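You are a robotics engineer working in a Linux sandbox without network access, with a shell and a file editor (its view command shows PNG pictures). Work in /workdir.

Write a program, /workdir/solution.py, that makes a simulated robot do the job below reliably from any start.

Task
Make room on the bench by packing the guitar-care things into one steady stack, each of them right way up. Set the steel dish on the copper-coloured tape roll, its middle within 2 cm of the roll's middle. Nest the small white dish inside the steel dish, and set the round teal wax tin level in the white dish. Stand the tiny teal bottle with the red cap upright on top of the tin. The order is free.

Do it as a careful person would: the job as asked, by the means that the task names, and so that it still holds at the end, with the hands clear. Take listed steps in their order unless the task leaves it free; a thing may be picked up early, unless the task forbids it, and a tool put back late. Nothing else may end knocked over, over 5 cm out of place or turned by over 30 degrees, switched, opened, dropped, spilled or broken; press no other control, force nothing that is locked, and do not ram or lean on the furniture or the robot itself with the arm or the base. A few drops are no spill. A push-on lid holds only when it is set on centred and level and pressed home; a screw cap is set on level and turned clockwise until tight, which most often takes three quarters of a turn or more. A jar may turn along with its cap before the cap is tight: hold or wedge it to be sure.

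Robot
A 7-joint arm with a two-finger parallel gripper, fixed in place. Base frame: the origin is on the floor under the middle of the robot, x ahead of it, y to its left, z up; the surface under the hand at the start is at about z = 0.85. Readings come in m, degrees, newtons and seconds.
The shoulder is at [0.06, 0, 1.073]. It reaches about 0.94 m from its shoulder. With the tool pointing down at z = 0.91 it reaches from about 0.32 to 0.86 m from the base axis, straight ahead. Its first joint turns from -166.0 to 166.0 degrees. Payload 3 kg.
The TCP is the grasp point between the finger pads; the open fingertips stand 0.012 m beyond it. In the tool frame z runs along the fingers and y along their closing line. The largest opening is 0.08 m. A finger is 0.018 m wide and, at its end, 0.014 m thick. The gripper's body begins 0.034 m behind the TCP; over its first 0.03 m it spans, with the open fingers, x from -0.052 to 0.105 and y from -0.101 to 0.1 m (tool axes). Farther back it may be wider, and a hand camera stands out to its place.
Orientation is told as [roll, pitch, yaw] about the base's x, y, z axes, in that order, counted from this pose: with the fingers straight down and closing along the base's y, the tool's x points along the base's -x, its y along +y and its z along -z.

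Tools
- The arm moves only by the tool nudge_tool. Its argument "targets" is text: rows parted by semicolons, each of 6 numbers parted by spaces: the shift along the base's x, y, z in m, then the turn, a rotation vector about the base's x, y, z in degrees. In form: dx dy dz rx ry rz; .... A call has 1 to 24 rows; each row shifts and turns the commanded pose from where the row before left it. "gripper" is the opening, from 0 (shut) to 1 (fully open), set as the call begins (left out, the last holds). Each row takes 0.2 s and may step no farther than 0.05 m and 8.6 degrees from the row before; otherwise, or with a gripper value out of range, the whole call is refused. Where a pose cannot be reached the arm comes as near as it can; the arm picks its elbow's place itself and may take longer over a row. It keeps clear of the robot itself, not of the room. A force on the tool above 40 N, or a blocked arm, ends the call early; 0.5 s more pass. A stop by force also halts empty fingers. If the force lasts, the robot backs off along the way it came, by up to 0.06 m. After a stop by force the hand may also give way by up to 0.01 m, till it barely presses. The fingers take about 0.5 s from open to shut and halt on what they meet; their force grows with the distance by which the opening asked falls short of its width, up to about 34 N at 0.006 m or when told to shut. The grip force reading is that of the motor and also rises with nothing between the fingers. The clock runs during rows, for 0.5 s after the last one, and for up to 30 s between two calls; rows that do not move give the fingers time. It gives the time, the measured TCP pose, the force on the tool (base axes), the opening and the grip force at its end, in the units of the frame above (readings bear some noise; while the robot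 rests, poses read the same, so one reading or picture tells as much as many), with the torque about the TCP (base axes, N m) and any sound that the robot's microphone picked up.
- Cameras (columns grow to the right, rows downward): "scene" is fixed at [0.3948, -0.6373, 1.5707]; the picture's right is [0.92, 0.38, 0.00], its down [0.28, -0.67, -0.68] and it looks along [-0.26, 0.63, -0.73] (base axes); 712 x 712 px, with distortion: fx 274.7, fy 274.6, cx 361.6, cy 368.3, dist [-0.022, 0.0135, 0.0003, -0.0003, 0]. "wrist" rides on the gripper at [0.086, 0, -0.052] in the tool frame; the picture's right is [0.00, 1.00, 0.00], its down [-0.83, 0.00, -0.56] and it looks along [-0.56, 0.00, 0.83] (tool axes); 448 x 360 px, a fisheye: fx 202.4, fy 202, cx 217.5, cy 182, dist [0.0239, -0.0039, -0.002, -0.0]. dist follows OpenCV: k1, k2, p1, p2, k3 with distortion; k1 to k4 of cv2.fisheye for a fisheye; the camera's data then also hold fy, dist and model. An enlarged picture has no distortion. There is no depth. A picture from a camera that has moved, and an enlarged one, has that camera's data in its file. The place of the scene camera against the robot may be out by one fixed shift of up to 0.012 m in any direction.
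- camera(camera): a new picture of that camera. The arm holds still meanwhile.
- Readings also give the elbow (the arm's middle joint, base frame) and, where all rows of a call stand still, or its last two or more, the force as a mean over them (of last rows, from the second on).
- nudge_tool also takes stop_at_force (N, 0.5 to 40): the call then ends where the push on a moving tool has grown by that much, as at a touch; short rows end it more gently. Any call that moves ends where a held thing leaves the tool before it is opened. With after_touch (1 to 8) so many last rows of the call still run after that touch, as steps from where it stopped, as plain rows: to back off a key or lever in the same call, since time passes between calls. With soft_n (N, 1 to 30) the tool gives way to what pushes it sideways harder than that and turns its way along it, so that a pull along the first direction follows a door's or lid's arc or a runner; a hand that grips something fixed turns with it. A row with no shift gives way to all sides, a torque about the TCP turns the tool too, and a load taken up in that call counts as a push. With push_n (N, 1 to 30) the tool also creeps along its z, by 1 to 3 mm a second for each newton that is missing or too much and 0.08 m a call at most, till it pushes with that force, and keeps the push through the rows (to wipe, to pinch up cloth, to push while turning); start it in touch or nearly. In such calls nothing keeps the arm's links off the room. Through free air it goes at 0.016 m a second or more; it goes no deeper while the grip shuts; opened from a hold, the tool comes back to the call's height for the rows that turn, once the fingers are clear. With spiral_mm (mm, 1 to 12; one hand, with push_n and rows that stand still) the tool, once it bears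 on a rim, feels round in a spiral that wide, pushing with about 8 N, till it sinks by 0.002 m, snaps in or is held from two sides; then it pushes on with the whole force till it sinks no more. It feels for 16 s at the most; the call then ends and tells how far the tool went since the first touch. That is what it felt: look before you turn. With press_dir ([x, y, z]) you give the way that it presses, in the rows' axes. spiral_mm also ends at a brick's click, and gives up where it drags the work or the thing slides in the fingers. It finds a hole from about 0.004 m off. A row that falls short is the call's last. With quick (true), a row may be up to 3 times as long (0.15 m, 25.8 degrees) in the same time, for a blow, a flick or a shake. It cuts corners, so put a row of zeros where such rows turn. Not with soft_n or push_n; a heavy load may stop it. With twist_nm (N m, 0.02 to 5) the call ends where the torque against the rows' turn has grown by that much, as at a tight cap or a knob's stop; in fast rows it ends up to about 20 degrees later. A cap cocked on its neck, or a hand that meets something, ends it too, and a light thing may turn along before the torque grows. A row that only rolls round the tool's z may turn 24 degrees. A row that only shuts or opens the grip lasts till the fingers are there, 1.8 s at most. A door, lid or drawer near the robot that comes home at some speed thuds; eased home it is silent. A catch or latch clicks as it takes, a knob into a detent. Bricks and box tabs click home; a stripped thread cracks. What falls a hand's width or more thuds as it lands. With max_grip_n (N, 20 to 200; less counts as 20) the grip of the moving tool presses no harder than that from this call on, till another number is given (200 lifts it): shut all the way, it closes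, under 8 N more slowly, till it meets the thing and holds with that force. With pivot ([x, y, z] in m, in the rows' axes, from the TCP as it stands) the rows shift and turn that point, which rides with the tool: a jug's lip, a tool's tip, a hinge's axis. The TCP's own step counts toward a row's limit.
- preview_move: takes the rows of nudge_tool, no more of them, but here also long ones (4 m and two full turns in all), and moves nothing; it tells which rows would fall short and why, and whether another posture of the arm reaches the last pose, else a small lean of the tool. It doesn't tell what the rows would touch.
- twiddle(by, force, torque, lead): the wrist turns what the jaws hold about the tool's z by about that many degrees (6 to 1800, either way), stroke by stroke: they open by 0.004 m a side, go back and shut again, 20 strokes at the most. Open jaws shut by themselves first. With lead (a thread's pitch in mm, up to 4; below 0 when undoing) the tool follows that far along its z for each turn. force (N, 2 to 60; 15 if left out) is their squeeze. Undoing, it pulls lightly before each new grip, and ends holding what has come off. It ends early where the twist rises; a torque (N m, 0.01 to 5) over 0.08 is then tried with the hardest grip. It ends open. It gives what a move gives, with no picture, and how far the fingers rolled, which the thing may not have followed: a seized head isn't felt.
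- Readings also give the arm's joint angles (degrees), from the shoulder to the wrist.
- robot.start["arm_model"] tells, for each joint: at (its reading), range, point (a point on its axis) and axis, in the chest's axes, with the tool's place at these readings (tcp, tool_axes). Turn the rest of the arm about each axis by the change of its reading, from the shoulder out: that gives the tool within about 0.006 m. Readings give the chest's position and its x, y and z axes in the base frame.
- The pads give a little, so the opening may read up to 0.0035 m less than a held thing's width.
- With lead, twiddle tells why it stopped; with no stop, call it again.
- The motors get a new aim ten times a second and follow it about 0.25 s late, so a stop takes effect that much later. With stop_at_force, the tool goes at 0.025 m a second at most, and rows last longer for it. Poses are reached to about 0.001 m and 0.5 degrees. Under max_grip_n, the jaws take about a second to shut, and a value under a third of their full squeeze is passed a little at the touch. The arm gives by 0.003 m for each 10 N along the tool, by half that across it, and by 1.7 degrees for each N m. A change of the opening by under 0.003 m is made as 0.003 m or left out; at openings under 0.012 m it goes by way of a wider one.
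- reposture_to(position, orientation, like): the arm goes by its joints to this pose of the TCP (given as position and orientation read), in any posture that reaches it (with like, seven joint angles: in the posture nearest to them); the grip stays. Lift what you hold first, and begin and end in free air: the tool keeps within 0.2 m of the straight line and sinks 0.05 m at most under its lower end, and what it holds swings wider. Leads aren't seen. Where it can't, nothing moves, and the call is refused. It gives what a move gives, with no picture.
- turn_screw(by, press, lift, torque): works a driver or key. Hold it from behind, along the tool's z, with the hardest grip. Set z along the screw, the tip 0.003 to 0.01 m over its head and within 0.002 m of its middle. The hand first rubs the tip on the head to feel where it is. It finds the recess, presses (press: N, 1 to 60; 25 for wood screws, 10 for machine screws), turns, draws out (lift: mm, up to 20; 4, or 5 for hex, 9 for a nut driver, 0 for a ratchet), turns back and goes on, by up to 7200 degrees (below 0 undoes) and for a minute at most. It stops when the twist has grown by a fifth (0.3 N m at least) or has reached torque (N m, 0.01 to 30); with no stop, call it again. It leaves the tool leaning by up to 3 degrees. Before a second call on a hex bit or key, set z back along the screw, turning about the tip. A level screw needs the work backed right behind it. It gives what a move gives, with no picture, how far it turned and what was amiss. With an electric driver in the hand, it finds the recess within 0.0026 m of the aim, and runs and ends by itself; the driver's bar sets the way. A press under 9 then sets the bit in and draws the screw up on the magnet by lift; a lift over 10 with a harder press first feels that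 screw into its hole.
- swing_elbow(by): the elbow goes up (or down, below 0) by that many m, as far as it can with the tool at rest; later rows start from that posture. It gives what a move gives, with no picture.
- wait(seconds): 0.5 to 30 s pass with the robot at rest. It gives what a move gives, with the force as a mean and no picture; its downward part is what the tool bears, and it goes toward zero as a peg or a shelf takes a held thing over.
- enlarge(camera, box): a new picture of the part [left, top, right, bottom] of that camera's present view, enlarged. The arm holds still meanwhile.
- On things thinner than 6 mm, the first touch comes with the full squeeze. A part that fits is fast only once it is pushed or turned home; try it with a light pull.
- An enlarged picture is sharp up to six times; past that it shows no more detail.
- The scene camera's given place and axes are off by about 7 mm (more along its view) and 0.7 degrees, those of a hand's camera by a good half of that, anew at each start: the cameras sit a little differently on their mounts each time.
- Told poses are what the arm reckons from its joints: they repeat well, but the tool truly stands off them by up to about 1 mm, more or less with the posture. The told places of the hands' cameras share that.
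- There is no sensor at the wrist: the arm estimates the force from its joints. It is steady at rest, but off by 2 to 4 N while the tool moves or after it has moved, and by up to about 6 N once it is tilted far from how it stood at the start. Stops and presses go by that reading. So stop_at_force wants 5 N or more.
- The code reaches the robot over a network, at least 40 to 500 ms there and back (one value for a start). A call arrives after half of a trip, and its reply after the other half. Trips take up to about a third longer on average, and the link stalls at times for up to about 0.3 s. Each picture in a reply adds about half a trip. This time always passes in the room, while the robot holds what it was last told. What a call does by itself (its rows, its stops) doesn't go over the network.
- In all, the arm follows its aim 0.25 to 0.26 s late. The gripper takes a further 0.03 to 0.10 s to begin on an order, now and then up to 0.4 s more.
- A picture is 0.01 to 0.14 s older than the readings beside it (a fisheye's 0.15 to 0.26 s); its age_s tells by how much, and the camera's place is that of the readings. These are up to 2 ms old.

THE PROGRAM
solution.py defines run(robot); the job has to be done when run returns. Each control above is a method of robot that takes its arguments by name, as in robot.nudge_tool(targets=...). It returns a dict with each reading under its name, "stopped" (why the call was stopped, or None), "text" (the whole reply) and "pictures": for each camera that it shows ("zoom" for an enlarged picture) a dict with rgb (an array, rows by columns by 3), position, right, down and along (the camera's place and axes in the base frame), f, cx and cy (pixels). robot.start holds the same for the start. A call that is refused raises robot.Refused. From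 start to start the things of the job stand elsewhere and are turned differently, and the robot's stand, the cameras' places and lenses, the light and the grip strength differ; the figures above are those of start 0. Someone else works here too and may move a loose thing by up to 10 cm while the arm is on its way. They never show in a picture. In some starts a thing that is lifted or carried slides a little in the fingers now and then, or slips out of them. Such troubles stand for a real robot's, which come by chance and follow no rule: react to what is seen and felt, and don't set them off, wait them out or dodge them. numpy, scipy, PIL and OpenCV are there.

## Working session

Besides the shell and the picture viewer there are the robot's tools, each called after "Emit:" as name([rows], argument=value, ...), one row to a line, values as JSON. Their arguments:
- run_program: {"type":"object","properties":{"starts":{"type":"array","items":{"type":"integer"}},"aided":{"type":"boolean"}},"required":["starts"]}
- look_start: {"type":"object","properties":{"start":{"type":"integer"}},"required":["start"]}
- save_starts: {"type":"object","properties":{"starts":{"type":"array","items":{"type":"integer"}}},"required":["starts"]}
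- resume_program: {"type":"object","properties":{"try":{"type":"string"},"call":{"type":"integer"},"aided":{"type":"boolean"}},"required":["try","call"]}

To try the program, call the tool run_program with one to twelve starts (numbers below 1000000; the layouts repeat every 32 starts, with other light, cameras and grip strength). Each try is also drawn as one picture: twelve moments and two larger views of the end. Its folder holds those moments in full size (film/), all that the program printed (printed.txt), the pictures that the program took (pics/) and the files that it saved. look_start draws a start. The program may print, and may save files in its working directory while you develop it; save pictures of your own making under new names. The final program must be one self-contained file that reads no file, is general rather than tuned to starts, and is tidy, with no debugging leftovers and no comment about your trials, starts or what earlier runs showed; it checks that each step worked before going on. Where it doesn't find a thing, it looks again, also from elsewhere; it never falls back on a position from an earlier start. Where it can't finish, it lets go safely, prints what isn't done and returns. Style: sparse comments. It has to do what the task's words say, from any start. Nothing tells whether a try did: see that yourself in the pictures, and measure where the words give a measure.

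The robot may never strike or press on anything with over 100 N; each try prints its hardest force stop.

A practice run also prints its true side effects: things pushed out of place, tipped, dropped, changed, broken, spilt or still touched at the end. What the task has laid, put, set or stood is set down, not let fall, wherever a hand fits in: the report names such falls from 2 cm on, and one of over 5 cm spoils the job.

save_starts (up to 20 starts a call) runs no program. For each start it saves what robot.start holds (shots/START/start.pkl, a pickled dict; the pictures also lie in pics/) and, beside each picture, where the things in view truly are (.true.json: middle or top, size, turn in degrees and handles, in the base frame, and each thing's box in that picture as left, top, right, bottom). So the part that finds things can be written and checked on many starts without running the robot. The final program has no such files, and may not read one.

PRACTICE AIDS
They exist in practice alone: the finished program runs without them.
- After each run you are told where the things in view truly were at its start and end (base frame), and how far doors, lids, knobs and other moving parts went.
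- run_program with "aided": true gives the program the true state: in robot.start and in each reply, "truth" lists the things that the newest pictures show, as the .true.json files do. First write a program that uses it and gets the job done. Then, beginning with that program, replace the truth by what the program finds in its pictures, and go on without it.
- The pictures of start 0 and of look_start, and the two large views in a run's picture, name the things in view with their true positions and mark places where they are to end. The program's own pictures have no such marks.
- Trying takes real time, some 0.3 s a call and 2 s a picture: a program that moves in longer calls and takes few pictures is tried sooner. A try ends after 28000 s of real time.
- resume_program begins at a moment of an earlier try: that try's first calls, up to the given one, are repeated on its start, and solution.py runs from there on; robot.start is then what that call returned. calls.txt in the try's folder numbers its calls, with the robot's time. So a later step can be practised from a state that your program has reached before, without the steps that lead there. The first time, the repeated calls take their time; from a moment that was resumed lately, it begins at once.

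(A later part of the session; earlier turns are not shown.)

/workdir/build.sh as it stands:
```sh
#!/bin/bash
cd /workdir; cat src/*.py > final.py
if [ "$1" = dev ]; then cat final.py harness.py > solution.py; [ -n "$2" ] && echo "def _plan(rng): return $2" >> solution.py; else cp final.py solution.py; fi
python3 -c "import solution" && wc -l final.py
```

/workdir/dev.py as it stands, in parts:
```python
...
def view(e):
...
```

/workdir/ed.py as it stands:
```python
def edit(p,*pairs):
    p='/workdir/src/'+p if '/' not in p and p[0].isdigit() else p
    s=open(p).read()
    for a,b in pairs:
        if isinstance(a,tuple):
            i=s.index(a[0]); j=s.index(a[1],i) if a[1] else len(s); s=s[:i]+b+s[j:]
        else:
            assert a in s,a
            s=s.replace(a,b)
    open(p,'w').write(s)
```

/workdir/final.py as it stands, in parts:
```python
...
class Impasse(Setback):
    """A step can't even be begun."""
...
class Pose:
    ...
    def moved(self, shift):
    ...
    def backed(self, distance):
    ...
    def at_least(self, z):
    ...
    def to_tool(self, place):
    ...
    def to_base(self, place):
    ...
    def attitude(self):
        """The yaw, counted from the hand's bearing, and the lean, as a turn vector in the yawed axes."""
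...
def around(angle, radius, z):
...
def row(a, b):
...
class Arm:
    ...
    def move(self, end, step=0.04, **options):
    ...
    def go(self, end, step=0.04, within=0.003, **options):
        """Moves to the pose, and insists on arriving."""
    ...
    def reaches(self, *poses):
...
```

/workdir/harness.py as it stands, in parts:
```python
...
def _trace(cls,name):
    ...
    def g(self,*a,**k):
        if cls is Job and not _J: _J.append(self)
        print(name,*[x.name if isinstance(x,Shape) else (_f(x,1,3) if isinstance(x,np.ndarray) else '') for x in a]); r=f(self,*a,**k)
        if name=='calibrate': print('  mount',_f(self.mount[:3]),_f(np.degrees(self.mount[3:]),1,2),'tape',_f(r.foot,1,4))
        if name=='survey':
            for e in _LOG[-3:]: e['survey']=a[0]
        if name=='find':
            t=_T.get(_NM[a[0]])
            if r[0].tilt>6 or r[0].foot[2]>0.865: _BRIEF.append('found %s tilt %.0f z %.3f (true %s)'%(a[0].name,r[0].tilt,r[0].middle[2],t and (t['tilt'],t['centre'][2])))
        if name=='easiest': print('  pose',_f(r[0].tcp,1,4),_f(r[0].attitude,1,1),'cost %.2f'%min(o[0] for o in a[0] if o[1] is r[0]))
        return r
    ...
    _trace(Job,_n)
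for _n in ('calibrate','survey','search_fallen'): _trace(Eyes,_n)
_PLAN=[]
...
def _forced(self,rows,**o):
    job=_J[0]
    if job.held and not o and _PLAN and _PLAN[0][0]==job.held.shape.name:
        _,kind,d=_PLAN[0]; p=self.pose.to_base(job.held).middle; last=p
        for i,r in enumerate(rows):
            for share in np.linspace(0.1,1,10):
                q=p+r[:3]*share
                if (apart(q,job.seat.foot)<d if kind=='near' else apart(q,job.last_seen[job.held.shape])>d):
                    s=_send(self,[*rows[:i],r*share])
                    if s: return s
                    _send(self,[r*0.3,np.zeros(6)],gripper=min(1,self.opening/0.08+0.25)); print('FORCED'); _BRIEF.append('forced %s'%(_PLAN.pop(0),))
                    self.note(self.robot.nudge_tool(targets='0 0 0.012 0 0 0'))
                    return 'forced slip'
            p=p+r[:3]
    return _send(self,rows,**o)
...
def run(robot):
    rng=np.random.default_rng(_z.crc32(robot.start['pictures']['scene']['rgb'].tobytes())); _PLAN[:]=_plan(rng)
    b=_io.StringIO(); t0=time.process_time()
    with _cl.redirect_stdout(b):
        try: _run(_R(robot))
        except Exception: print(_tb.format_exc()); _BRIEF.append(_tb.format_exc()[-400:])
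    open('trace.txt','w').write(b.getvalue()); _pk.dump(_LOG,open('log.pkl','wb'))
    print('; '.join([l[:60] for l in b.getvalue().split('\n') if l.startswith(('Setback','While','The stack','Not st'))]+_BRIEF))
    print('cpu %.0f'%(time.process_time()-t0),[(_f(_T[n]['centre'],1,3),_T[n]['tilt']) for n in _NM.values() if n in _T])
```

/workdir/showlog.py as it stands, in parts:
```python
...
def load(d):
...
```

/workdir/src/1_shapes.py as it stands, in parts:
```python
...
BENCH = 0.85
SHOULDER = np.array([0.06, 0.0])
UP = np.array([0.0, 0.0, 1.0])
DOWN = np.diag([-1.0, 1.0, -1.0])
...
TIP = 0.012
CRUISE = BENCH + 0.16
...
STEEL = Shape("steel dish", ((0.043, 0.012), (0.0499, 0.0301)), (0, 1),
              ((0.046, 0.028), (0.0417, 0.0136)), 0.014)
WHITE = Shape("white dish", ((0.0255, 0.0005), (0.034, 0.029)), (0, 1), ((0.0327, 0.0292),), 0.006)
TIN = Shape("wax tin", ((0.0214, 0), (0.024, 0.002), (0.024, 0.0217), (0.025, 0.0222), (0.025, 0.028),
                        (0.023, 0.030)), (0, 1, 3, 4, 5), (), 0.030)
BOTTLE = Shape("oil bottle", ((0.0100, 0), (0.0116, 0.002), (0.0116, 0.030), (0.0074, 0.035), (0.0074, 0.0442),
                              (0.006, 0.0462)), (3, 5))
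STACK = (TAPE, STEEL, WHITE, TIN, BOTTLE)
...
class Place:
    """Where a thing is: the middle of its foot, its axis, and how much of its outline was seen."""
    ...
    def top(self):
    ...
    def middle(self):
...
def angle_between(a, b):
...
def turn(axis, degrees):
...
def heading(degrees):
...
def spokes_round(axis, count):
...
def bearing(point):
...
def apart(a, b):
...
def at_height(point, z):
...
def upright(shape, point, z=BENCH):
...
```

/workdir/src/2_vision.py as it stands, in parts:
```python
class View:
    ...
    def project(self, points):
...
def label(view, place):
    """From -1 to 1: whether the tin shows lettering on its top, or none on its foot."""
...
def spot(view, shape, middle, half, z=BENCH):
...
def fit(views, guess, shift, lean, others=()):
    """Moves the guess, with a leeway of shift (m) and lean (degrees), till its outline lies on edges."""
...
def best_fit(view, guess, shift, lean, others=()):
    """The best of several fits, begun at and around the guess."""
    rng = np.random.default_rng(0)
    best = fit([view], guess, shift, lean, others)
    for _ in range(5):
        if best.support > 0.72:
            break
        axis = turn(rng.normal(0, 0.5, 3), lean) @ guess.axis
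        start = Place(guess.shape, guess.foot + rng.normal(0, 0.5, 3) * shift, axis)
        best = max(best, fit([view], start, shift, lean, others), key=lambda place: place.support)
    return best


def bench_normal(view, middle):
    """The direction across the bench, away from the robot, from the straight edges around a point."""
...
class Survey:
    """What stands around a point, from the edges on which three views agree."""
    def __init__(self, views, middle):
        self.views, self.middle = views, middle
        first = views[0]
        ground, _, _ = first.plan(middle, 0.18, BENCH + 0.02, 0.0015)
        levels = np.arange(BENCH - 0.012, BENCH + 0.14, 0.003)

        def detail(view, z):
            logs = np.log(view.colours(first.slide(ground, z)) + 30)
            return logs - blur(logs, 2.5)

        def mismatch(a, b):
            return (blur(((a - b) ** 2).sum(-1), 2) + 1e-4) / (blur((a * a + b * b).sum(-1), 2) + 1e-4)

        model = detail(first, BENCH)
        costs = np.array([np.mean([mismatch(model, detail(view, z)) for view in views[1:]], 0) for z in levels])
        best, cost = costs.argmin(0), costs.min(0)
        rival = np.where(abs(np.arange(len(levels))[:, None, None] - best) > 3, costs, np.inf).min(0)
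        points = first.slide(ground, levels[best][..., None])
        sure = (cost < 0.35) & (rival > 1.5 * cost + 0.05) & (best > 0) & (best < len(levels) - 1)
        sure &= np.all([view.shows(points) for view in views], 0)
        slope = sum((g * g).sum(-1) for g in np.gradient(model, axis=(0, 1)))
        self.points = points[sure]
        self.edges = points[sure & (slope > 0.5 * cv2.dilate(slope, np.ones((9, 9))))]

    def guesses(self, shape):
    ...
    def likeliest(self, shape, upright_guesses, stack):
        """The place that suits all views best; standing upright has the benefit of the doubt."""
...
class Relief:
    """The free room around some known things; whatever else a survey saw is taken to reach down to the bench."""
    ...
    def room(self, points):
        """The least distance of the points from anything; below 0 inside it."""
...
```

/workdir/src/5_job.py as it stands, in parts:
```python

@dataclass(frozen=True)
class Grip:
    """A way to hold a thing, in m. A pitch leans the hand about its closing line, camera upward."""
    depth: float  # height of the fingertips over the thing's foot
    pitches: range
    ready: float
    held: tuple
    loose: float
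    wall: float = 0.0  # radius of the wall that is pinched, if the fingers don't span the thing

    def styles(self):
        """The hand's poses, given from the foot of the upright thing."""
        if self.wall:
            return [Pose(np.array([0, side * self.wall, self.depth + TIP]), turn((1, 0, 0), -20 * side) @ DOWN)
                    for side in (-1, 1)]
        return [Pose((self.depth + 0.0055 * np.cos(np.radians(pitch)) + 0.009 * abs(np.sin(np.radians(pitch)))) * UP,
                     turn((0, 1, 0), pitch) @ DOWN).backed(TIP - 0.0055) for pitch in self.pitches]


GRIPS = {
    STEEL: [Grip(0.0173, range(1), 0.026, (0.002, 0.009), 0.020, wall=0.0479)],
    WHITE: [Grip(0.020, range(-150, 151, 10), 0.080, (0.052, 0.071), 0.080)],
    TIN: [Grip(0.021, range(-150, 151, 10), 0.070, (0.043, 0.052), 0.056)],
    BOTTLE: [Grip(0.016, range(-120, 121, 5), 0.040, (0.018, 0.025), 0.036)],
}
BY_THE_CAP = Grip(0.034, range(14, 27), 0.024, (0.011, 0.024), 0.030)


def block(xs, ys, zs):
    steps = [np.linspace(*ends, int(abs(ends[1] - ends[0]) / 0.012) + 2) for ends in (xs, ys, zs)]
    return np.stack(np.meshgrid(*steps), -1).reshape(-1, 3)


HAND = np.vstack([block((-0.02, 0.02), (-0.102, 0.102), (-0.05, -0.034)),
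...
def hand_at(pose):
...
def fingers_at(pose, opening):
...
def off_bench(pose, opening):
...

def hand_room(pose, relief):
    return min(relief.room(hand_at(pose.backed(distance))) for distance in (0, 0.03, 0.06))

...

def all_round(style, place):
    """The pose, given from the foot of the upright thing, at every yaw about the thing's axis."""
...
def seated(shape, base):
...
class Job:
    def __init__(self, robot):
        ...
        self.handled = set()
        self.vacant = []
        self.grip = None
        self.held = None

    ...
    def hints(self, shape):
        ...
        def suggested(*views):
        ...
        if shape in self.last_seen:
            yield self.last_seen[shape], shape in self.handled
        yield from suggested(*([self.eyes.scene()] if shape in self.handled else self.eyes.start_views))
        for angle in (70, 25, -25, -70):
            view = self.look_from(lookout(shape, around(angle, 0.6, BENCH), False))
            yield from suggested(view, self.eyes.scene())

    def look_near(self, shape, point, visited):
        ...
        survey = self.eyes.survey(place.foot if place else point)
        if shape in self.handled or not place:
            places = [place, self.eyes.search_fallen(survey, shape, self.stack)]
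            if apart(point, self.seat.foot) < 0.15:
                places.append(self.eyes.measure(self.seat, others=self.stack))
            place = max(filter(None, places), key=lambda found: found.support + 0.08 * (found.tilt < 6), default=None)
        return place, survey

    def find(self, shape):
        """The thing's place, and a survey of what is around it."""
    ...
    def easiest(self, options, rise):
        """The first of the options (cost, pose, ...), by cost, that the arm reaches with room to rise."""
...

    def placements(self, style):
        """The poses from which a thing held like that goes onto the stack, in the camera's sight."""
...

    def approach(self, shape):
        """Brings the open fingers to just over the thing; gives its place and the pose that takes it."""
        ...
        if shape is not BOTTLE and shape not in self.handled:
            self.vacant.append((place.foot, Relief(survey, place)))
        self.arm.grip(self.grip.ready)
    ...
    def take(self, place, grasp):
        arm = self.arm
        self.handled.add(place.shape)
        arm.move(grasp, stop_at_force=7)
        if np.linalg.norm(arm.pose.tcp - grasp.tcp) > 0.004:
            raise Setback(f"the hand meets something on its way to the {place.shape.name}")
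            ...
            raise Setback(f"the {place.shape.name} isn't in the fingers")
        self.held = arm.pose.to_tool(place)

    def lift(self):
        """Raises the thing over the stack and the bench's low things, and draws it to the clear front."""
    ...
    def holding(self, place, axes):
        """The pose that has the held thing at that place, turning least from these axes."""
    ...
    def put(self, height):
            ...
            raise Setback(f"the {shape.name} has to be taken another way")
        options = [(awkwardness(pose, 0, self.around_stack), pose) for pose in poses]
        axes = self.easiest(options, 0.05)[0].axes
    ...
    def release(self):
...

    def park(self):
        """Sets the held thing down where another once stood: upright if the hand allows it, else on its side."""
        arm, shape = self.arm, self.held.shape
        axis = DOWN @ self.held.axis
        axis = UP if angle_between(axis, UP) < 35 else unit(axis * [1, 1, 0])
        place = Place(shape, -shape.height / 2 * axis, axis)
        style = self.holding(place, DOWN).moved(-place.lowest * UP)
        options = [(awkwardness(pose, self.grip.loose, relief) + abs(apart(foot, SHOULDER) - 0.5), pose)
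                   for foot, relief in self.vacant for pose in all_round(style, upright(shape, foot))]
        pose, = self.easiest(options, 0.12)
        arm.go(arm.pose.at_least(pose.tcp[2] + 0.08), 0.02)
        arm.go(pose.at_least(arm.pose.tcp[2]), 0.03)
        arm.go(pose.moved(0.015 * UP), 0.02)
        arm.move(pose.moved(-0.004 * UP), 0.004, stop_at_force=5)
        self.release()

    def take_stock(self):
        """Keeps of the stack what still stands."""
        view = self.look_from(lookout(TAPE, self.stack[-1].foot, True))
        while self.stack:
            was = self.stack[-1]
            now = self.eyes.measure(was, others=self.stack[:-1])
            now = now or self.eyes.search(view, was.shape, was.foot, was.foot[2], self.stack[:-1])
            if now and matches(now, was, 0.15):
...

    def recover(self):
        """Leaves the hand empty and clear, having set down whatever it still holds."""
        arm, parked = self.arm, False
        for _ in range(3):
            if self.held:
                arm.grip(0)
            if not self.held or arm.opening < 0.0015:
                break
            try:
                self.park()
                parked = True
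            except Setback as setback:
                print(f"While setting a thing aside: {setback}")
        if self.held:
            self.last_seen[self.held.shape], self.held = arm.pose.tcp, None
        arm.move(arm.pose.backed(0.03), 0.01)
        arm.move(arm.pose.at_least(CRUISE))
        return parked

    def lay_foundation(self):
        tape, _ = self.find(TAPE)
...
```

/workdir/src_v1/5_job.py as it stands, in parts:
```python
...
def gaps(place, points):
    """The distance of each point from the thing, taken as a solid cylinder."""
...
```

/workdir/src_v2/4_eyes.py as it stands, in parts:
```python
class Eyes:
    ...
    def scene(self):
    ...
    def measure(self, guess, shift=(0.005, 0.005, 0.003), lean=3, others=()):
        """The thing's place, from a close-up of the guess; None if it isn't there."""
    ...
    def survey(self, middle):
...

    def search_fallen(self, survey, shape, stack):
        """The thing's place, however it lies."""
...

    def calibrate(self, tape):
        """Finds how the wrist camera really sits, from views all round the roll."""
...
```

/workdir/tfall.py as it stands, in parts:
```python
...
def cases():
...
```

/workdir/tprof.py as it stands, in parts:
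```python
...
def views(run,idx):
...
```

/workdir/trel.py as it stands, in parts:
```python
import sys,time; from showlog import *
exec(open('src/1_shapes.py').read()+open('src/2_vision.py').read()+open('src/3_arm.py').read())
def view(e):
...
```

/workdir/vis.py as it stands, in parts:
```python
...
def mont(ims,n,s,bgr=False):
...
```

```bash
cd /workdir; python3 - <<'E'
from ed import edit
edit('2_vision.py',("""key=lambda place: place.support)
    return best
""","""key=lambda place: place.support)
    if best.support > 0 and label(view, best) < -0.5:
        return fit([view], Place(best.shape, best.top, -best.axis), shift, lean, others)
    return best
"""))
edit('4_eyes.py',(('    def search_fallen','    def calibrate'),''))
edit('5_job.py',
(('@dataclass(frozen=True)\nclass Grip','def block('),'''@dataclass
class Grip:
    """A way to hold a thing: poses of the hand, given from the upright thing's foot, and openings in m."""
    styles: list
    ready: float
    held: tuple
    loose: float


def pitched(degrees):
    """The hand leaning about its closing line, camera upward."""
    return turn((0, 1, 0), degrees) @ DOWN


def across(heights, pitches=range(-120, 171, 10), overlaps=(0.0055,)):
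    """Poses with the fingertips a little past a point on the thing's axis."""
    return [Pose(height * UP, pitched(pitch)).backed(TIP - overlap)
            for height in heights for overlap in overlaps for pitch in pitches]


BY_THE_WALL = Grip([Pose(np.array([0, 0.0479 * side, 0.0293]), turn((1, 0, 0), -20 * side) @ DOWN) for side in (-1, 1)],
                   0.026, (0.002, 0.009), 0.020)
BY_THE_FACES = Grip([Pose(np.array([0, 0.022, 0.015]), turn((1, 0, 0), -90) @ DOWN)], 0.046, (0.025, 0.033), 0.044)
BY_THE_CAP = Grip(across([0.0418], range(14, 27)), 0.024, (0.011, 0.024), 0.030)
GRIPS = {
    STEEL: [BY_THE_WALL],
    WHITE: [Grip(across([0.0255, 0.016]), 0.080, (0.052, 0.071), 0.080)],
    TIN: [Grip(across([0.027, 0.015], overlaps=(0.0055, 0.0025)), 0.064, (0.043, 0.052), 0.056), BY_THE_FACES],
    BOTTLE: [Grip(across([0.025], range(-120, 121, 5)), 0.040, (0.018, 0.025), 0.036)],
}


'''),
(('def hand_room(','def all_round'),'''def nearly_same(a, b):
    change = row(a, b)
    return np.linalg.norm(change[:3]) < 0.01 and np.linalg.norm(change[3:]) < 25


'''),
("""        self.vacant = []
""","""        self.vacant = []
        self.failed = []
"""),
("""            yield self.last_seen[shape], shape in self.handled
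        yield from suggested(*([self.eyes.scene()] if shape in self.handled else self.eyes.start_views))
""","""            yield self.last_seen[shape], shape in self.handled
        yield from suggested(*([self.eyes.scene()] if shape in self.handled else self.eyes.start_views))
        if shape in self.handled:
            yield from ((self.last_seen[shape] + 0.22 * spoke, False) for spoke in spokes_round(UP, 6))
"""),
(("        if shape in self.handled or not place:","    def find("),"""        if shape in self.handled or not place:
            likely = survey.likeliest(shape, [self.seat, *filter(None, [place])], self.stack)
            place = likely and self.eyes.measure(likely, 0.003, 4, self.stack)
        return place, survey

"""),
(("    def placements(","    def approach("),'''    def room(self, points, relief):
        return min(relief.room(points), *(member.gaps(points).min() for member in self.stack))

    def hand_room(self, pose, relief):
        return self.room(np.vstack([hand_at(pose.backed(distance)) for distance in (0, 0.04)]), relief)

    def awkwardness(self, pose, opening, relief):
        cramped = max(0, 1 - self.hand_room(pose, relief) / 0.03) ** 2
        cramped += max(0, 0.5 - self.room(fingers_at(pose, opening), relief) / 0.012) ** 2
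        outward = max(0, -pose.axes[:, 2] @ heading(bearing(pose.tcp)))
        return 3 * cramped + pose.lean / 80 + 0.3 * outward + abs(pose.attitude[0] - 20) / 1500

    def placements(self, style):
        """The poses from which a thing held like that goes onto the stack, in the camera's sight."""
        poses = all_round(style, self.seat)
        clear = (style.axes[2, 0] > -0.36 and off_bench(poses[0], 0)
                 and fingers_at(poses[0], 0)[:, 2].min() > self.stack[-1].top[2] - 0.005
                 and min(member.gaps(hand_at(poses[0])).min() for member in self.stack) > 0.005)
        return poses if clear else []

    def detour(self, style, shape):
        """The cost of holding a thing like that; it is high if the thing must be set down and taken again."""
        if any(self.arm.reaches(pose, pose.moved(0.05 * UP)) for pose in self.placements(style)[::3]):
            return style.lean / 200 + 20 * style.backed(-TIP).tcp[2]
        pinch = style.backed(0.0055 - TIP).tcp
        return 2 + angle_between(style.axes[:, 2], pitched(25)[:, 2]) / 60 + 20 * abs(pinch[2] - shape.height / 2)

    def plan_grasp(self, place, survey):
        relief = Relief(survey, place, *self.stack)
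        place = place if place.tilt > 6 else Place(place.shape, place.foot, UP)
        if place.shape is BOTTLE and place.tilt < 6:
            return self.plan_cap_grasp(place, survey, relief)
        options = []
        for grip in GRIPS[place.shape]:
            for style in grip.styles:
                poses = [pose for pose in all_round(style, place)
                         if pose.lean < min(45, place.tilt + 25) and off_bench(pose, grip.ready)]
                detour = poses and self.detour(style, place.shape)
                options += [(detour + self.awkwardness(pose, grip.ready, relief)
                             + sum(nearly_same(pose, other) for other in self.failed), pose, grip) for pose in poses]
        pose, grip = self.easiest(options, 0.12)
        if self.hand_room(pose, relief) < -0.008:
            raise Impasse(f"the hand has no room to take the {place.shape.name}")
        return pose, grip

    def plan_cap_grasp(self, place, survey, relief):
        """The fingers have least in their way if the hand comes in square to the bench, camera outward."""
        square = bench_normal(survey.views[0], place.foot) + 176
        options = []
        for style in BY_THE_CAP.styles:
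            for yaw in range(-150, 181, 30):
                axes = turn(UP, square + yaw)
                pose = Pose(place.foot + axes @ style.tcp, axes @ style.axes)
                options.append((abs(yaw) / 30 + pose.lean / 20 + max(0, -self.hand_room(pose, relief)) / 0.005, pose))
        return *self.easiest(options, 0.09), BY_THE_CAP

'''),
("""        self.handled.add(place.shape)
        arm.move(grasp""","""        self.handled.add(place.shape)
        self.failed.append(grasp)
        arm.move(grasp"""),
("""        self.held = arm.pose.to_tool(place)

    def lift""","""        self.failed.pop()
        self.held = arm.pose.to_tool(place)

    def lift"""),
("options = [(awkwardness(pose, 0, self.around_stack), pose) for pose in poses]","options = [(self.awkwardness(pose, 0, self.around_stack), pose) for pose in poses]"),
(("    def park(","    def take_stock"),'''    def park(self):
        """Sets the held thing down where another once stood: upright if the hand allows it, else on its side."""
        arm, shape, options = self.arm, self.held.shape, []
        for axes in (self.holding(self.seat, DOWN).axes, *map(pitched, range(-20, 71, 5))):
            place = Pose(np.zeros(3), axes).to_base(self.held)
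            style = Pose(-at_height(place.middle, place.lowest), axes)
            if off_bench(style.moved(BENCH * UP), self.grip.loose):
                unsteady = min(place.tilt, 60 + abs(place.tilt - 85)) / 10
                options += [(unsteady + self.awkwardness(pose, self.grip.loose, relief)
                             + abs(apart(foot, SHOULDER) - 0.5), pose) for foot, relief in self.vacant
                            for pose in all_round(style, upright(shape, foot))[::2]]
        pose, = self.easiest(options, 0.12)
        arm.go(arm.pose.at_least(pose.tcp[2] + 0.08), 0.02)
        arm.go(pose.at_least(arm.pose.tcp[2]), 0.03)
        arm.go(pose.moved(0.03 * UP), 0.02)
        self.let_down()

    def let_down(self):
        drop = self.arm.pose.to_base(self.held).lowest - BENCH + 0.005
        self.arm.move(self.arm.pose.moved(-drop * UP), 0.005, stop_at_force=5)
        self.release()

'''),
(("    def recover(","    def lay_foundation"),'''    def recover(self):
        """Leaves the hand empty and clear; tells whether it had a thing to set down."""
        arm, laden = self.arm, False
        for way in (self.park, self.park, self.let_down):
            if self.held:
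                arm.grip(0)
                if arm.opening < 0.0015:
                    self.last_seen[self.held.shape], self.held = arm.pose.tcp, None
            if self.held:
                laden = True
                try:
                    way()
                except Setback as setback:
                    print(f"While setting a thing aside: {setback}")
        arm.move(arm.pose.backed(0.03), 0.01)
        arm.move(arm.pose.at_least(CRUISE))
        return laden

'''),
("Relief(survey, place)))","Relief(survey, place, *self.stack)))"),
)
s=open('harness.py').read()
s=s.replace("('calibrate','survey','search_fallen')","('calibrate','survey')")
s=s.replace("print('; '.join([l[:60] for l in b.getvalue().split('\\n') if l.startswith(('Setback','While','The stack','Not st'))]+_BRIEF))","print('; '.join([l.replace('Setback: ','').replace('stopped in row','row')[:48] for l in b.getvalue().split('\\n') if l.startswith(('Setback','While','The stack','Not st','found','FORCED')) and 'forced slip' not in l]+_BRIEF))")
s=s.replace("_BRIEF.append('found %s tilt %.0f z %.3f (true %s)'%(a[0].name,r[0].tilt,r[0].middle[2],t and (t['tilt'],t['centre'][2])))","print('found %s t%.0f z%.3f (%s)'%(a[0].name[:5],r[0].tilt,r[0].middle[2],t and '%d %.3f'%(t['tilt'],t['centre'][2])))")
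s=s.replace("print('FORCED'); _BRIEF.append('forced %s'%(_PLAN.pop(0),))","print('FORCED %.5s %s %.3f'%_PLAN.pop(0))")
open('harness.py','w').write(s)
E
./build.sh dev "[(n,'near',rng.uniform(0.015,0.075)) for n in ('steel dish','white dish','wax tin','oil bottle')]"
cat > tplan.py <<'E'
from tfall import *
import pickle
class FR:
    def __init__(s): s.start=pickle.load(open('shots/0/start.pkl','rb'))
for d,i,n,es,t in cases():
    sh=STACK[n]; S=Survey([view(e) for e in es],es[0]['survey']); stack=[Place(SH[a],b,UP) for a,b in es[0]['stack']]
    key=f'v/pl_{d}_{i}.pkl'
    if os.path.exists(key): p=Place(sh,*pickle.load(open(key,'rb')))
    else:
        p=S.likeliest(sh,[seated(sh,stack[-1]),*[g for _,g in spot(S.views[0],sh,S.middle,0.15)[:1]]],stack); pickle.dump((p.foot,p.axis),open(key,'wb'))
    J=Job(FR()); J.stack=stack; t0=time.time()
    try:
        pose,grip=J.plan_grasp(p,S); h=pose.to_tool(p); J.held=h; st=J.holding(upright(sh,np.zeros(3),0),DOWN); R=Relief(S,p,*stack)
        print(d[-7:],i,sh.name[:5],'tilt %.0f'%p.tilt,'att',pose.attitude.round(0),'held axis',h.axis.round(2),'mid',(h.middle*1000).round(0),'direct',bool(J.placements(st)),'room %.0f %.0f'%(1000*J.hand_room(pose,R),1000*J.room(fingers_at(pose,grip.ready),R)),'%.0fs'%(time.time()-t0))
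    except Setback as e: print(d,i,e)
E
python3 tplan.py
```

```text
1240 final.py
start25 48 oil b tilt 91 att [ 24.   0. -16.   0.] held axis [ 0.97  0.   -0.26] mid [-2.  0.  7.] direct True room 108 165 0s
start71 65 oil b tilt 89 att [203.  -0. -14.   0.] held axis [ 0.97 -0.   -0.26] mid [-2. -0.  7.] direct True room 27 -3 1s
start72 20 steel tilt 1 att [ 57. -20.  -0.   0.] held axis [ 0.01 -0.35 -0.94] mid [  0. -40.  30.] direct True room 37 12 0s
start72 37 white tilt 3 att [-35.   0.   0.   0.] held axis [ 0.03  0.05 -1.  ] mid [ 0.  1. 18.] direct True room 39 11 1s
start72 48 white tilt 3 att [19.  0.  0.  0.] held axis [ 0.    0.05 -1.  ] mid [ 0.  1. 18.] direct True room 44 5 1s
start72 67 wax t tilt 46 att [132.  -0.  -6.   0.] held axis [ 0.64 -0.   -0.77] mid [-8. -0. 19.] direct True room 53 8 3s
start72 85 wax t tilt 13 att [-4. -2.  3.  0.] held axis [-0.17  0.   -0.98] mid [ 2.  0. 21.] direct True room 48 4 3s
start72 94 wax t tilt 5 att [19.  0.  0.  0.] held axis [-0.09 -0.   -1.  ] mid [-1. -0. 22.] direct True room 48 2 3s
start72 142 oil b tilt 88 att [94. -0. 27.  0.] held axis [ 0.91 -0.    0.42] mid [-2. -0.  6.] direct False room 20 7 0s
start72 153 oil b tilt 91 att [ 69.  -0. -16.   0.] held axis [ 0.97 -0.   -0.26] mid [-2. -0.  7.] direct True room 34 -12 0s
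start73 19 steel tilt 18 att [53. -5.  9.  0.] held axis [-0.   -0.34 -0.94] mid [ -0. -40.  30.] direct True room 29 7 0s
start73 40 white tilt 178 att [ 22.  -1. -22.   0.] held axis [0.34 0.   0.94] mid [-1.  0.  5.] direct False room 41 36 0s
start74 20 steel tilt 1 att [ 4. 20.  0.  0.] held axis [ 0.    0.33 -0.94] mid [ 0. 40. 30.] direct True room 30 9 0s
start74 36 white tilt 0 att [64.  0.  0.  0.] held axis [-0.   -0.01 -1.  ] mid [-0. -0. 18.] direct True room 30 8 1s
start74 47 white tilt 54 att [111.  -9.  33.   0.] held axis [-0.34 -0.   -0.94] mid [ 4. -0. 17.] direct True room 38 -0 1s
start74 82 wax t tilt 89 att [52. -1. -0.  0.] held axis [-0. -1. -0.] mid [-0. -0. 22.] direct False room 34 9 2s
start74 134 wax t tilt 90 att [139.  11. -40.   0.] held axis [ 0.77 -0.   -0.64] mid [-9. -0. 17.] direct True room 28 -2 2s
start74 169 wax t tilt 88 att [57. -2. -0.  0.] held axis [-0. -1. -0.] mid [-0. -0. 22.] direct False room 37 9 1s
start74 178 wax t tilt 90 att [ 30.  20. -20.   0.] held axis [ 0.94  0.   -0.34] mid [ 0.  0. 10.] direct False room 26 3 1s
start75 20 steel tilt 1 att [ 81. -20.  -0.   0.] held axis [ 0.01 -0.34 -0.94] mid [  0. -40.  30.] direct True room 37 11 0s
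start75 35 white tilt 21 att [-52.  -4.   1.   0.] held axis [-0.34  0.   -0.94] mid [ 4.  0. 17.] direct True room 37 9 1s
start75 54 wax t tilt 180 att [ 16.  -0. -30.   0.] held axis [0.5  0.   0.87] mid [0. 0. 9.] direct False room 17 -9 1s
```

```bash
cd /workdir; cat > trel2.py <<'E'
from tfall import *
ims=[]
for d,i,n,es,t in cases():
    if (d[-2:],i) not in (('71',65),('72',153),('75',54),('74',178),('72',142)): continue
    S=Survey([view(e) for e in es],es[0]['survey']); p=Place(STACK[n],*pickle.load(open(f'v/pl_{d}_{i}.pkl','rb')))
    v=S.views[0]; im=v.rgb.copy(); pts=S.points[(S.points[:,2]>BENCH+0.012)&(p.gaps(S.points)>0.008)]
    if hasattr(S,'around'): pts=S.around(p)
    for q,z in zip(v.project(pts).round().astype(int),pts[:,2]):
        c=cv2.applyColorMap(np.uint8([[np.clip((z-BENCH)/0.1*255,0,255)]]),cv2.COLORMAP_JET)[0,0][::-1]; cv2.circle(im,tuple(q),1,tuple(map(int,c)),-1)
    ims.append(im)
cv2.imwrite('v/m.png',mont(ims,5,330))
E
python3 trel2.py
```

```text
(no output)
```

View /workdir/v/m.png

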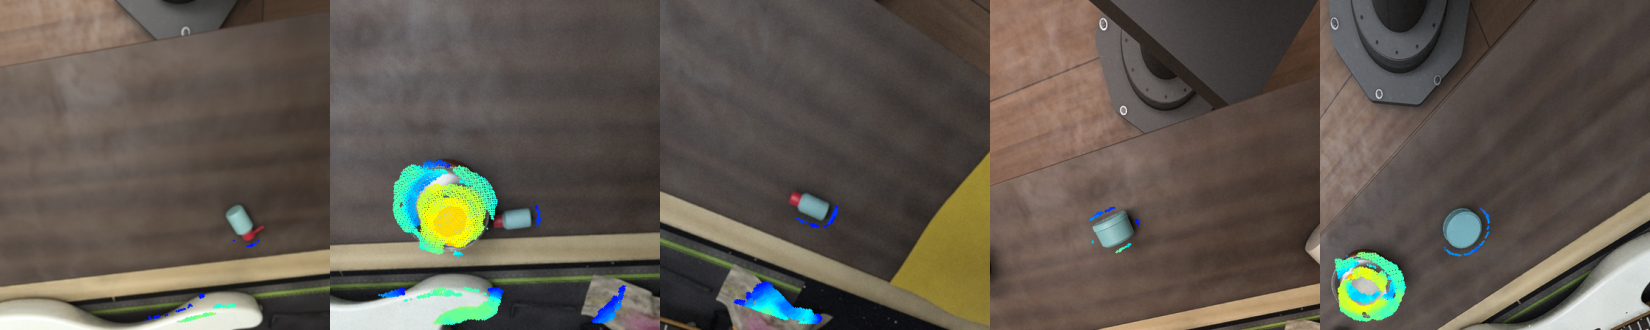

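```bash
cd /workdir; python3 - <<'E'
from ed import edit
edit('2_vision.py',("""        self.points = points[sure]
        self.edges = points[sure & (slope > 0.5 * cv2.dilate(slope, np.ones((9, 9))))]
""","""        self.points = points[sure & (slope > 0.03 * cv2.dilate(slope, np.ones((19, 19))))]
        self.edges = points[sure & (slope > 0.5 * cv2.dilate(slope, np.ones((9, 9))))]
"""))
E
python3 trel2.py; python3 tplan.py | grep -E "oil|wax"
```

```text
start25 48 oil b tilt 91 att [ 24.   0. -16.   0.] held axis [ 0.97  0.   -0.26] mid [-2.  0.  7.] direct True room 108 165 1s
start71 65 oil b tilt 89 att [203.  -0. -14.   0.] held axis [ 0.97 -0.   -0.26] mid [-2. -0.  7.] direct True room 30 24 1s
start72 67 wax t tilt 46 att [132.  -0.  -6.   0.] held axis [ 0.64 -0.   -0.77] mid [-8. -0. 19.] direct True room 53 8 3s
start72 85 wax t tilt 13 att [-4. -2.  3.  0.] held axis [-0.17  0.   -0.98] mid [ 2.  0. 21.] direct True room 48 4 3s
start72 94 wax t tilt 5 att [19.  0.  0.  0.] held axis [-0.09 -0.   -1.  ] mid [-1. -0. 22.] direct True room 48 2 2s
start72 142 oil b tilt 88 att [94. -0. 27.  0.] held axis [ 0.91 -0.    0.42] mid [-2. -0.  6.] direct False room 20 7 1s
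start72 153 oil b tilt 91 att [ 69.  -0. -16.   0.] held axis [ 0.97 -0.   -0.26] mid [-2. -0.  7.] direct True room 39 84 1s
start74 82 wax t tilt 89 att [52. -1. -0.  0.] held axis [-0. -1. -0.] mid [-0. -0. 22.] direct False room 34 9 2s
start74 134 wax t tilt 90 att [143.  -0. -40.   0.] held axis [ 0.77 -0.   -0.64] mid [-9. -0. 17.] direct True room 33 0 3s
start74 169 wax t tilt 88 att [148.  -0. -38.   0.] held axis [ 0.77 -0.   -0.64] mid [-9. -0. 17.] direct True room 29 -1 2s
start74 178 wax t tilt 90 att [ 28.  21. -29.   0.] held axis [ 0.87  0.   -0.5 ] mid [ 0.  0. 10.] direct False room 28 18 1s
start75 54 wax t tilt 180 att [-15.  -0. -20.   0.] held axis [0.34 0.   0.94] mid [0. 0. 6.] direct False room 41 64 1s
```

View /workdir/v/m.png

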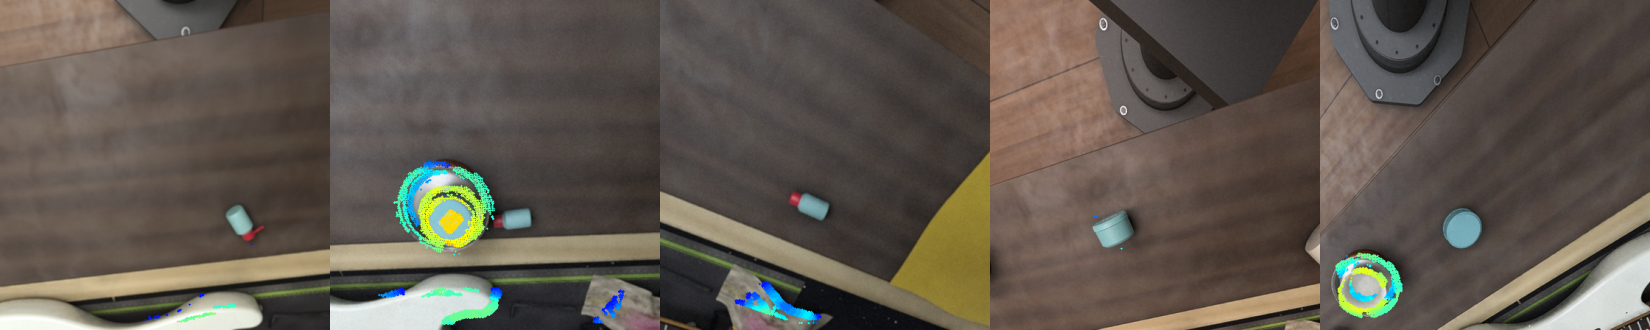

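```bash
cd /workdir; ./build.sh dev "[(n,'near',rng.uniform(0.015,0.075)) for n in ('steel dish','white dish','wax tin','oil bottle')]"
```

```text
1240 final.py
```

Emit:
run_program(starts=[72,73,74,75], aided=true)

```text
start 72: the program ran to its end; ended at 1168 s after 495 calls; force stops 0; side effects: wax tin tipped; picture: runs/017_start72/film.png
truly, at the start (base frame, m): steel parts dish middle [0.359, -0.123, 0.865], turned 56.0 degrees; roll of copper tape middle [0.505, -0.08, 0.862], turned -132.0 degrees; small oil dish middle [0.503, 0.178, 0.864], turned 95.0 degrees; wax tin middle [0.357, 0.158, 0.865], turned 60.0 degrees; small oil bottle middle [0.819, 0.142, 0.878], turned -90.0 degrees; truss rod wrench middle [0.686, 0.044, 0.858], turned -90.0 degrees; grey ruled work mat middle [0.735, -0.1, 0.854], turned -90.0 degrees
truly, at the end (base frame, m): steel parts dish middle [0.531, -0.075, 0.88], turned 88.0 degrees; roll of copper tape middle [0.526, -0.079, 0.862], turned -129.0 degrees; small oil dish middle [0.541, -0.085, 0.893], turned 67.0 degrees; wax tin middle [0.541, -0.085, 0.907], turned 162.0 degrees; small oil bottle middle [0.819, 0.142, 0.878], turned -90.0 degrees; truss rod wrench middle [0.686, 0.044, 0.858], turned -90.0 degrees; stained rag middle [0.678, 0.196, 0.88], its own corners [[0.661, 0.288, 0.854], [0.627, 0.116, 0.855], [0.7, 0.107, 0.857], [0.728, 0.256, 0.853]], 71% lying open; grey ruled work mat middle [0.735, -0.1, 0.854], turned -90.0 degrees; neck rest middle [0.75, 0.152, 0.877], turned -90.0 degrees; neck screw middle [0.73, 0.143, 0.858], turned -59.0 degrees; white wire offcut middle [0.818, -0.025, 0.865]; white wire offcut middle [0.82, 0.007, 0.865]; black key case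 middle [0.823, -0.004, 0.859], turned -82.0 degrees; long blue microfibre cloth middle [0.84, 0.056, 0.869]; rotary tool switch middle [0.865, 0.114, 0.903], slid to 0.0 (shut 0.0, open 0.008); cordless rotary tool middle [0.846, 0.108, 0.881], turned 106.0 degrees
truly, parts that move: felt polishing wheel turns from 0 (shut) to 360 (open) degrees: -0 at the start, -0 to -0 on the way, -0 at the end; low e tuning key turns from 0 (shut) to 360 (open) degrees: 0 at the start, 0 to 0 on the way, 0 at the end; a string tuning key turns from 0 (shut) to 360 (open) degrees: 0 at the start, 0 to 0 on the way, 0 at the end; d string tuning key turns from 0 (shut) to 360 (open) degrees: 0 at the start, 0 to 0 on the way, 0 at the end; fan rotor turns from 0 (shut) to 360 (open) degrees: -0 at the start, -0 to -0 on the way, -0 at the end; fan head turns from -20 (shut) to 20 (open) degrees: 0 at the start, 0 to 0 on the way, 0 at the end; rotary tool switch slides from 0 (shut) to 8 (open) mm: 0 at the start, 0 to 0 on the way, 0 at the end; pickup selector lever turns from -30 (shut) to 30 (open) degrees: 0 at the start, 0 to 0 on the way, 0 at the end
FORCED steel near 0.020; FORCED white near 0.045; found white t1 z0.910 (0 0.909); FORCED wax t near 0.016; the wax tin is nowhere to be seen; found wax t t91 z0.917 (90 0.907); the wax tin isn't in the fingers; found wax t t90 z0.907 (90 0.907); the wax tin has shifted in the fingers; found wax t t90 z0.907 (90 0.907); the wax tin isn't in the fingers; the wax tin is nowhere to be seen; Not stacked: wax tin, oil bottle.
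cpu 533 [([0.526, -0.079, 0.862], 0), ([0.531, -0.075, 0.88], 0), ([0.541, -0.085, 0.893], 0), ([0.541, -0.085, 0.907], 90), ([0.819, 0.142, 0.878], 0)]

start 73: the program ran to its end; ended at 1479 s after 801 calls; force stops 0; side effects: none; picture: runs/017_start73/film.png
truly, at the start (base frame, m): steel parts dish middle [0.432, 0.386, 0.865], turned 103.0 degrees; roll of copper tape middle [0.712, 0.425, 0.862], turned -83.0 degrees; small oil dish middle [0.164, 0.357, 0.864], turned -60.0 degrees; wax tin middle [0.247, 0.334, 0.865], turned -177.0 degrees; small oil bottle middle [0.108, 0.819, 0.878], turned 0.0 degrees; stained rag middle [0.054, 0.678, 0.88], its own corners [[-0.038, 0.661, 0.854], [0.134, 0.627, 0.855], [0.143, 0.7, 0.857], [-0.006, 0.728, 0.853]], 71% lying open
truly, at the end (base frame, m): steel parts dish middle [0.711, 0.424, 0.88], turned 102.0 degrees; roll of copper tape middle [0.711, 0.425, 0.862], turned -83.0 degrees; small oil dish middle [0.711, 0.424, 0.893], turned 64.0 degrees; wax tin middle [0.711, 0.424, 0.9], turned -97.0 degrees; small oil bottle middle [0.712, 0.424, 0.938], turned 24.0 degrees
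truly, parts that move: felt polishing wheel turns from 0 (shut) to 360 (open) degrees: -0 at the start, -0 to -0 on the way, -0 at the end; low e tuning key turns from 0 (shut) to 360 (open) degrees: 0 at the start, 0 to 0 on the way, 0 at the end; a string tuning key turns from 0 (shut) to 360 (open) degrees: 0 at the start, 0 to 0 on the way, 0 at the end; d string tuning key turns from 0 (shut) to 360 (open) degrees: 0 at the start, 0 to 0 on the way, 0 at the end; fan rotor turns from 0 (shut) to 360 (open) degrees: -0 at the start, -0 to -0 on the way, -0 at the end; fan head turns from -20 (shut) to 20 (open) degrees: 0 at the start, 0 to 0 on the way, 0 at the end; g string tuning key turns from 0 (shut) to 360 (open) degrees: -0 at the start, -0 to -0 on the way, -0 at the end; rotary tool switch slides from 0 (shut) to 8 (open) mm: 0 at the start, 0 to 0 on the way, 0 at the end
the steel dish is no longer where it was; row 5: the held thing left the tool; the command; FORCED steel near 0.031; found steel t0 z0.890 (0 0.890); FORCED white near 0.058; found white t178 z0.867 (180 0.864); the white dish has to be taken another way; found white t74 z0.882 (74 0.879); the white dish has to be taken another way; FORCED wax t near 0.046; the wax tin is nowhere to be seen; found wax t t179 z0.864 (180 0.865); the wax tin has to be taken another way; found wax t t90 z0.874 (90 0.874); the wax tin has to be taken another way; row 4: the held thing left the tool; the command; row 5: the held thing left the tool; the command; found oil b t88 z0.861 (90 0.862); the oil bottle has to be taken another way; While setting a thing aside: row 9: the held thi; found oil b t88 z0.860 (90 0.862); the oil bottle has to be taken another way; found oil b t88 z0.860 (90 0.862); FORCED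 oil b near 0.045; found oil b t91 z0.862 (90 0.862); row 4: the held thing left the tool; the command; found oil b t89 z0.859 (90 0.862); the oil bottle has to be taken another way; found oil b t88 z0.860 (90 0.862); The stack is complete.
cpu 511 [([0.711, 0.425, 0.862], 0), ([0.711, 0.424, 0.88], 0), ([0.711, 0.424, 0.893], 0), ([0.711, 0.424, 0.9], 0), ([0.712, 0.424, 0.938], 0)]

start 74: the program ran to its end; ended at 1003 s after 530 calls; force stops 0; side effects: none; picture: runs/017_start74/film.png
truly, at the start (base frame, m): steel parts dish middle [0.42, 0.023, 0.865], turned -33.0 degrees; roll of copper tape middle [0.542, -0.072, 0.862], turned 100.0 degrees; small oil dish middle [0.376, 0.27, 0.864], turned 142.0 degrees; wax tin middle [0.328, 0.165, 0.865], turned -6.0 degrees; small oil bottle middle [0.479, 0.609, 0.878], turned -45.0 degrees; white plug adapter middle [0.707, -0.141, 0.875], turned -45.0 degrees
truly, at the end (base frame, m): steel parts dish middle [0.542, -0.073, 0.88], turned -54.0 degrees; roll of copper tape middle [0.542, -0.072, 0.862], turned 100.0 degrees; small oil dish middle [0.538, -0.081, 0.893], turned 56.0 degrees; wax tin middle [0.538, -0.081, 0.9], turned -128.0 degrees; small oil bottle middle [0.539, -0.081, 0.938], turned -93.0 degrees; white plug adapter middle [0.707, -0.141, 0.875], turned -45.0 degrees
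truly, parts that move: pickup selector lever turns from -30 (shut) to 30 (open) degrees: 0 at the start, 0 to 0 on the way, 0 at the end; felt polishing wheel turns from 0 (shut) to 360 (open) degrees: -0 at the start, -0 to -0 on the way, -0 at the end; bass knob turns from 0 (shut) to 300 (open) degrees: 0 at the start, 0 to 0 on the way, 0 at the end; rotary tool switch slides from 0 (shut) to 8 (open) mm: 0 at the start, 0 to 0 on the way, 0 at the end; fan rotor turns from 0 (shut) to 360 (open) degrees: -0 at the start, -0 to -0 on the way, -0 at the end; fan head turns from -20 (shut) to 20 (open) degrees: 0 at the start, 0 to 0 on the way, 0 at the end; low e tuning key turns from 0 (shut) to 360 (open) degrees: 0 at the start, 0 to 0 on the way, 0 at the end; a string tuning key turns from 0 (shut) to 360 (open) degrees: 0 at the start, 0 to 0 on the way, 0 at the end
FORCED steel near 0.026; found steel t23 z0.886 (23 0.886); FORCED white near 0.047; found white t1 z0.910 (0 0.909); FORCED wax t near 0.017; found wax t t61 z0.912 (60 0.911); FORCED oil b near 0.039; found oil b t89 z0.860 (90 0.862); the oil bottle has to be taken another way; found oil b t88 z0.861 (90 0.862); the oil bottle has to be taken another way; the stack is no longer as it was; the stack is no longer as it was; the stack is no longer as it was; the stack is no longer as it was; found wax t t4 z0.899 (5 0.900); The stack is complete.
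cpu 230 [([0.542, -0.072, 0.862], 0), ([0.542, -0.073, 0.88], 0), ([0.538, -0.081, 0.893], 0), ([0.538, -0.081, 0.9], 1), ([0.539, -0.081, 0.938], 1)]

start 75: the program ran to its end; ended at 972 s after 474 calls; force stops 0; side effects: none; picture: runs/017_start75/film.png
truly, at the start (base frame, m): steel parts dish middle [0.474, 0.107, 0.865], turned -13.0 degrees; roll of copper tape middle [0.58, -0.02, 0.862], turned 18.0 degrees; small oil dish middle [0.243, 0.306, 0.864], turned 139.0 degrees; wax tin middle [0.353, 0.367, 0.865], turned -173.0 degrees; small oil bottle middle [0.479, 0.68, 0.878], turned -45.0 degrees; electric guitar middle [0.538, 0.525, 0.885], turned -45.0 degrees; white plug adapter middle [0.707, -0.071, 0.875], turned -45.0 degrees
truly, at the end (base frame, m): steel parts dish middle [0.583, -0.024, 0.88], turned -55.0 degrees; roll of copper tape middle [0.582, -0.023, 0.862], turned 10.0 degrees; small oil dish middle [0.581, -0.022, 0.893], turned 143.0 degrees; wax tin middle [0.581, -0.022, 0.9], turned 8.0 degrees; small oil bottle middle [0.582, -0.022, 0.938], turned 153.0 degrees; white plug adapter middle [0.707, -0.071, 0.875], turned -45.0 degrees; cross screwdriver middle [0.857, -0.027, 0.865], turned -43.0 degrees
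truly, parts that move: bass knob turns from 0 (shut) to 300 (open) degrees: 0 at the start, 0 to 0 on the way, 0 at the end; low e tuning key turns from 0 (shut) to 360 (open) degrees: 0 at the start, 0 to 0 on the way, 0 at the end; felt polishing wheel turns from 0 (shut) to 360 (open) degrees: -0 at the start, -0 to -0 on the way, -0 at the end; rotary tool switch slides from 0 (shut) to 8 (open) mm: 0 at the start, 0 to 0 on the way, 0 at the end; a string tuning key turns from 0 (shut) to 360 (open) degrees: 0 at the start, 0 to 0 on the way, 0 at the end; fan rotor turns from 0 (shut) to 360 (open) degrees: -0 at the start, -0 to -0 on the way, -0 at the end; fan head turns from -20 (shut) to 20 (open) degrees: 0 at the start, 0 to 0 on the way, 0 at the end
FORCED steel near 0.029; found steel t15 z0.884 (14 0.884); the white dish is no longer where it was; FORCED white near 0.044; found white t1 z0.909 (0 0.909); FORCED wax t near 0.066; found wax t t39 z0.874 (180 0.865); the wax tin is no longer where it was; found wax t t180 z0.863 (180 0.865); the wax tin has to be taken another way; found wax t t90 z0.874 (90 0.874); the wax tin has to be taken another way; FORCED oil b near 0.036; found oil b t89 z0.859 (90 0.862); the oil bottle has to be taken another way; found oil b t88 z0.860 (90 0.862); The stack is complete.
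cpu 312 [([0.582, -0.023, 0.862], 0), ([0.583, -0.024, 0.88], 0), ([0.581, -0.022, 0.893], 0), ([0.581, -0.022, 0.9], 1), ([0.582, -0.022, 0.938], 1)]
```

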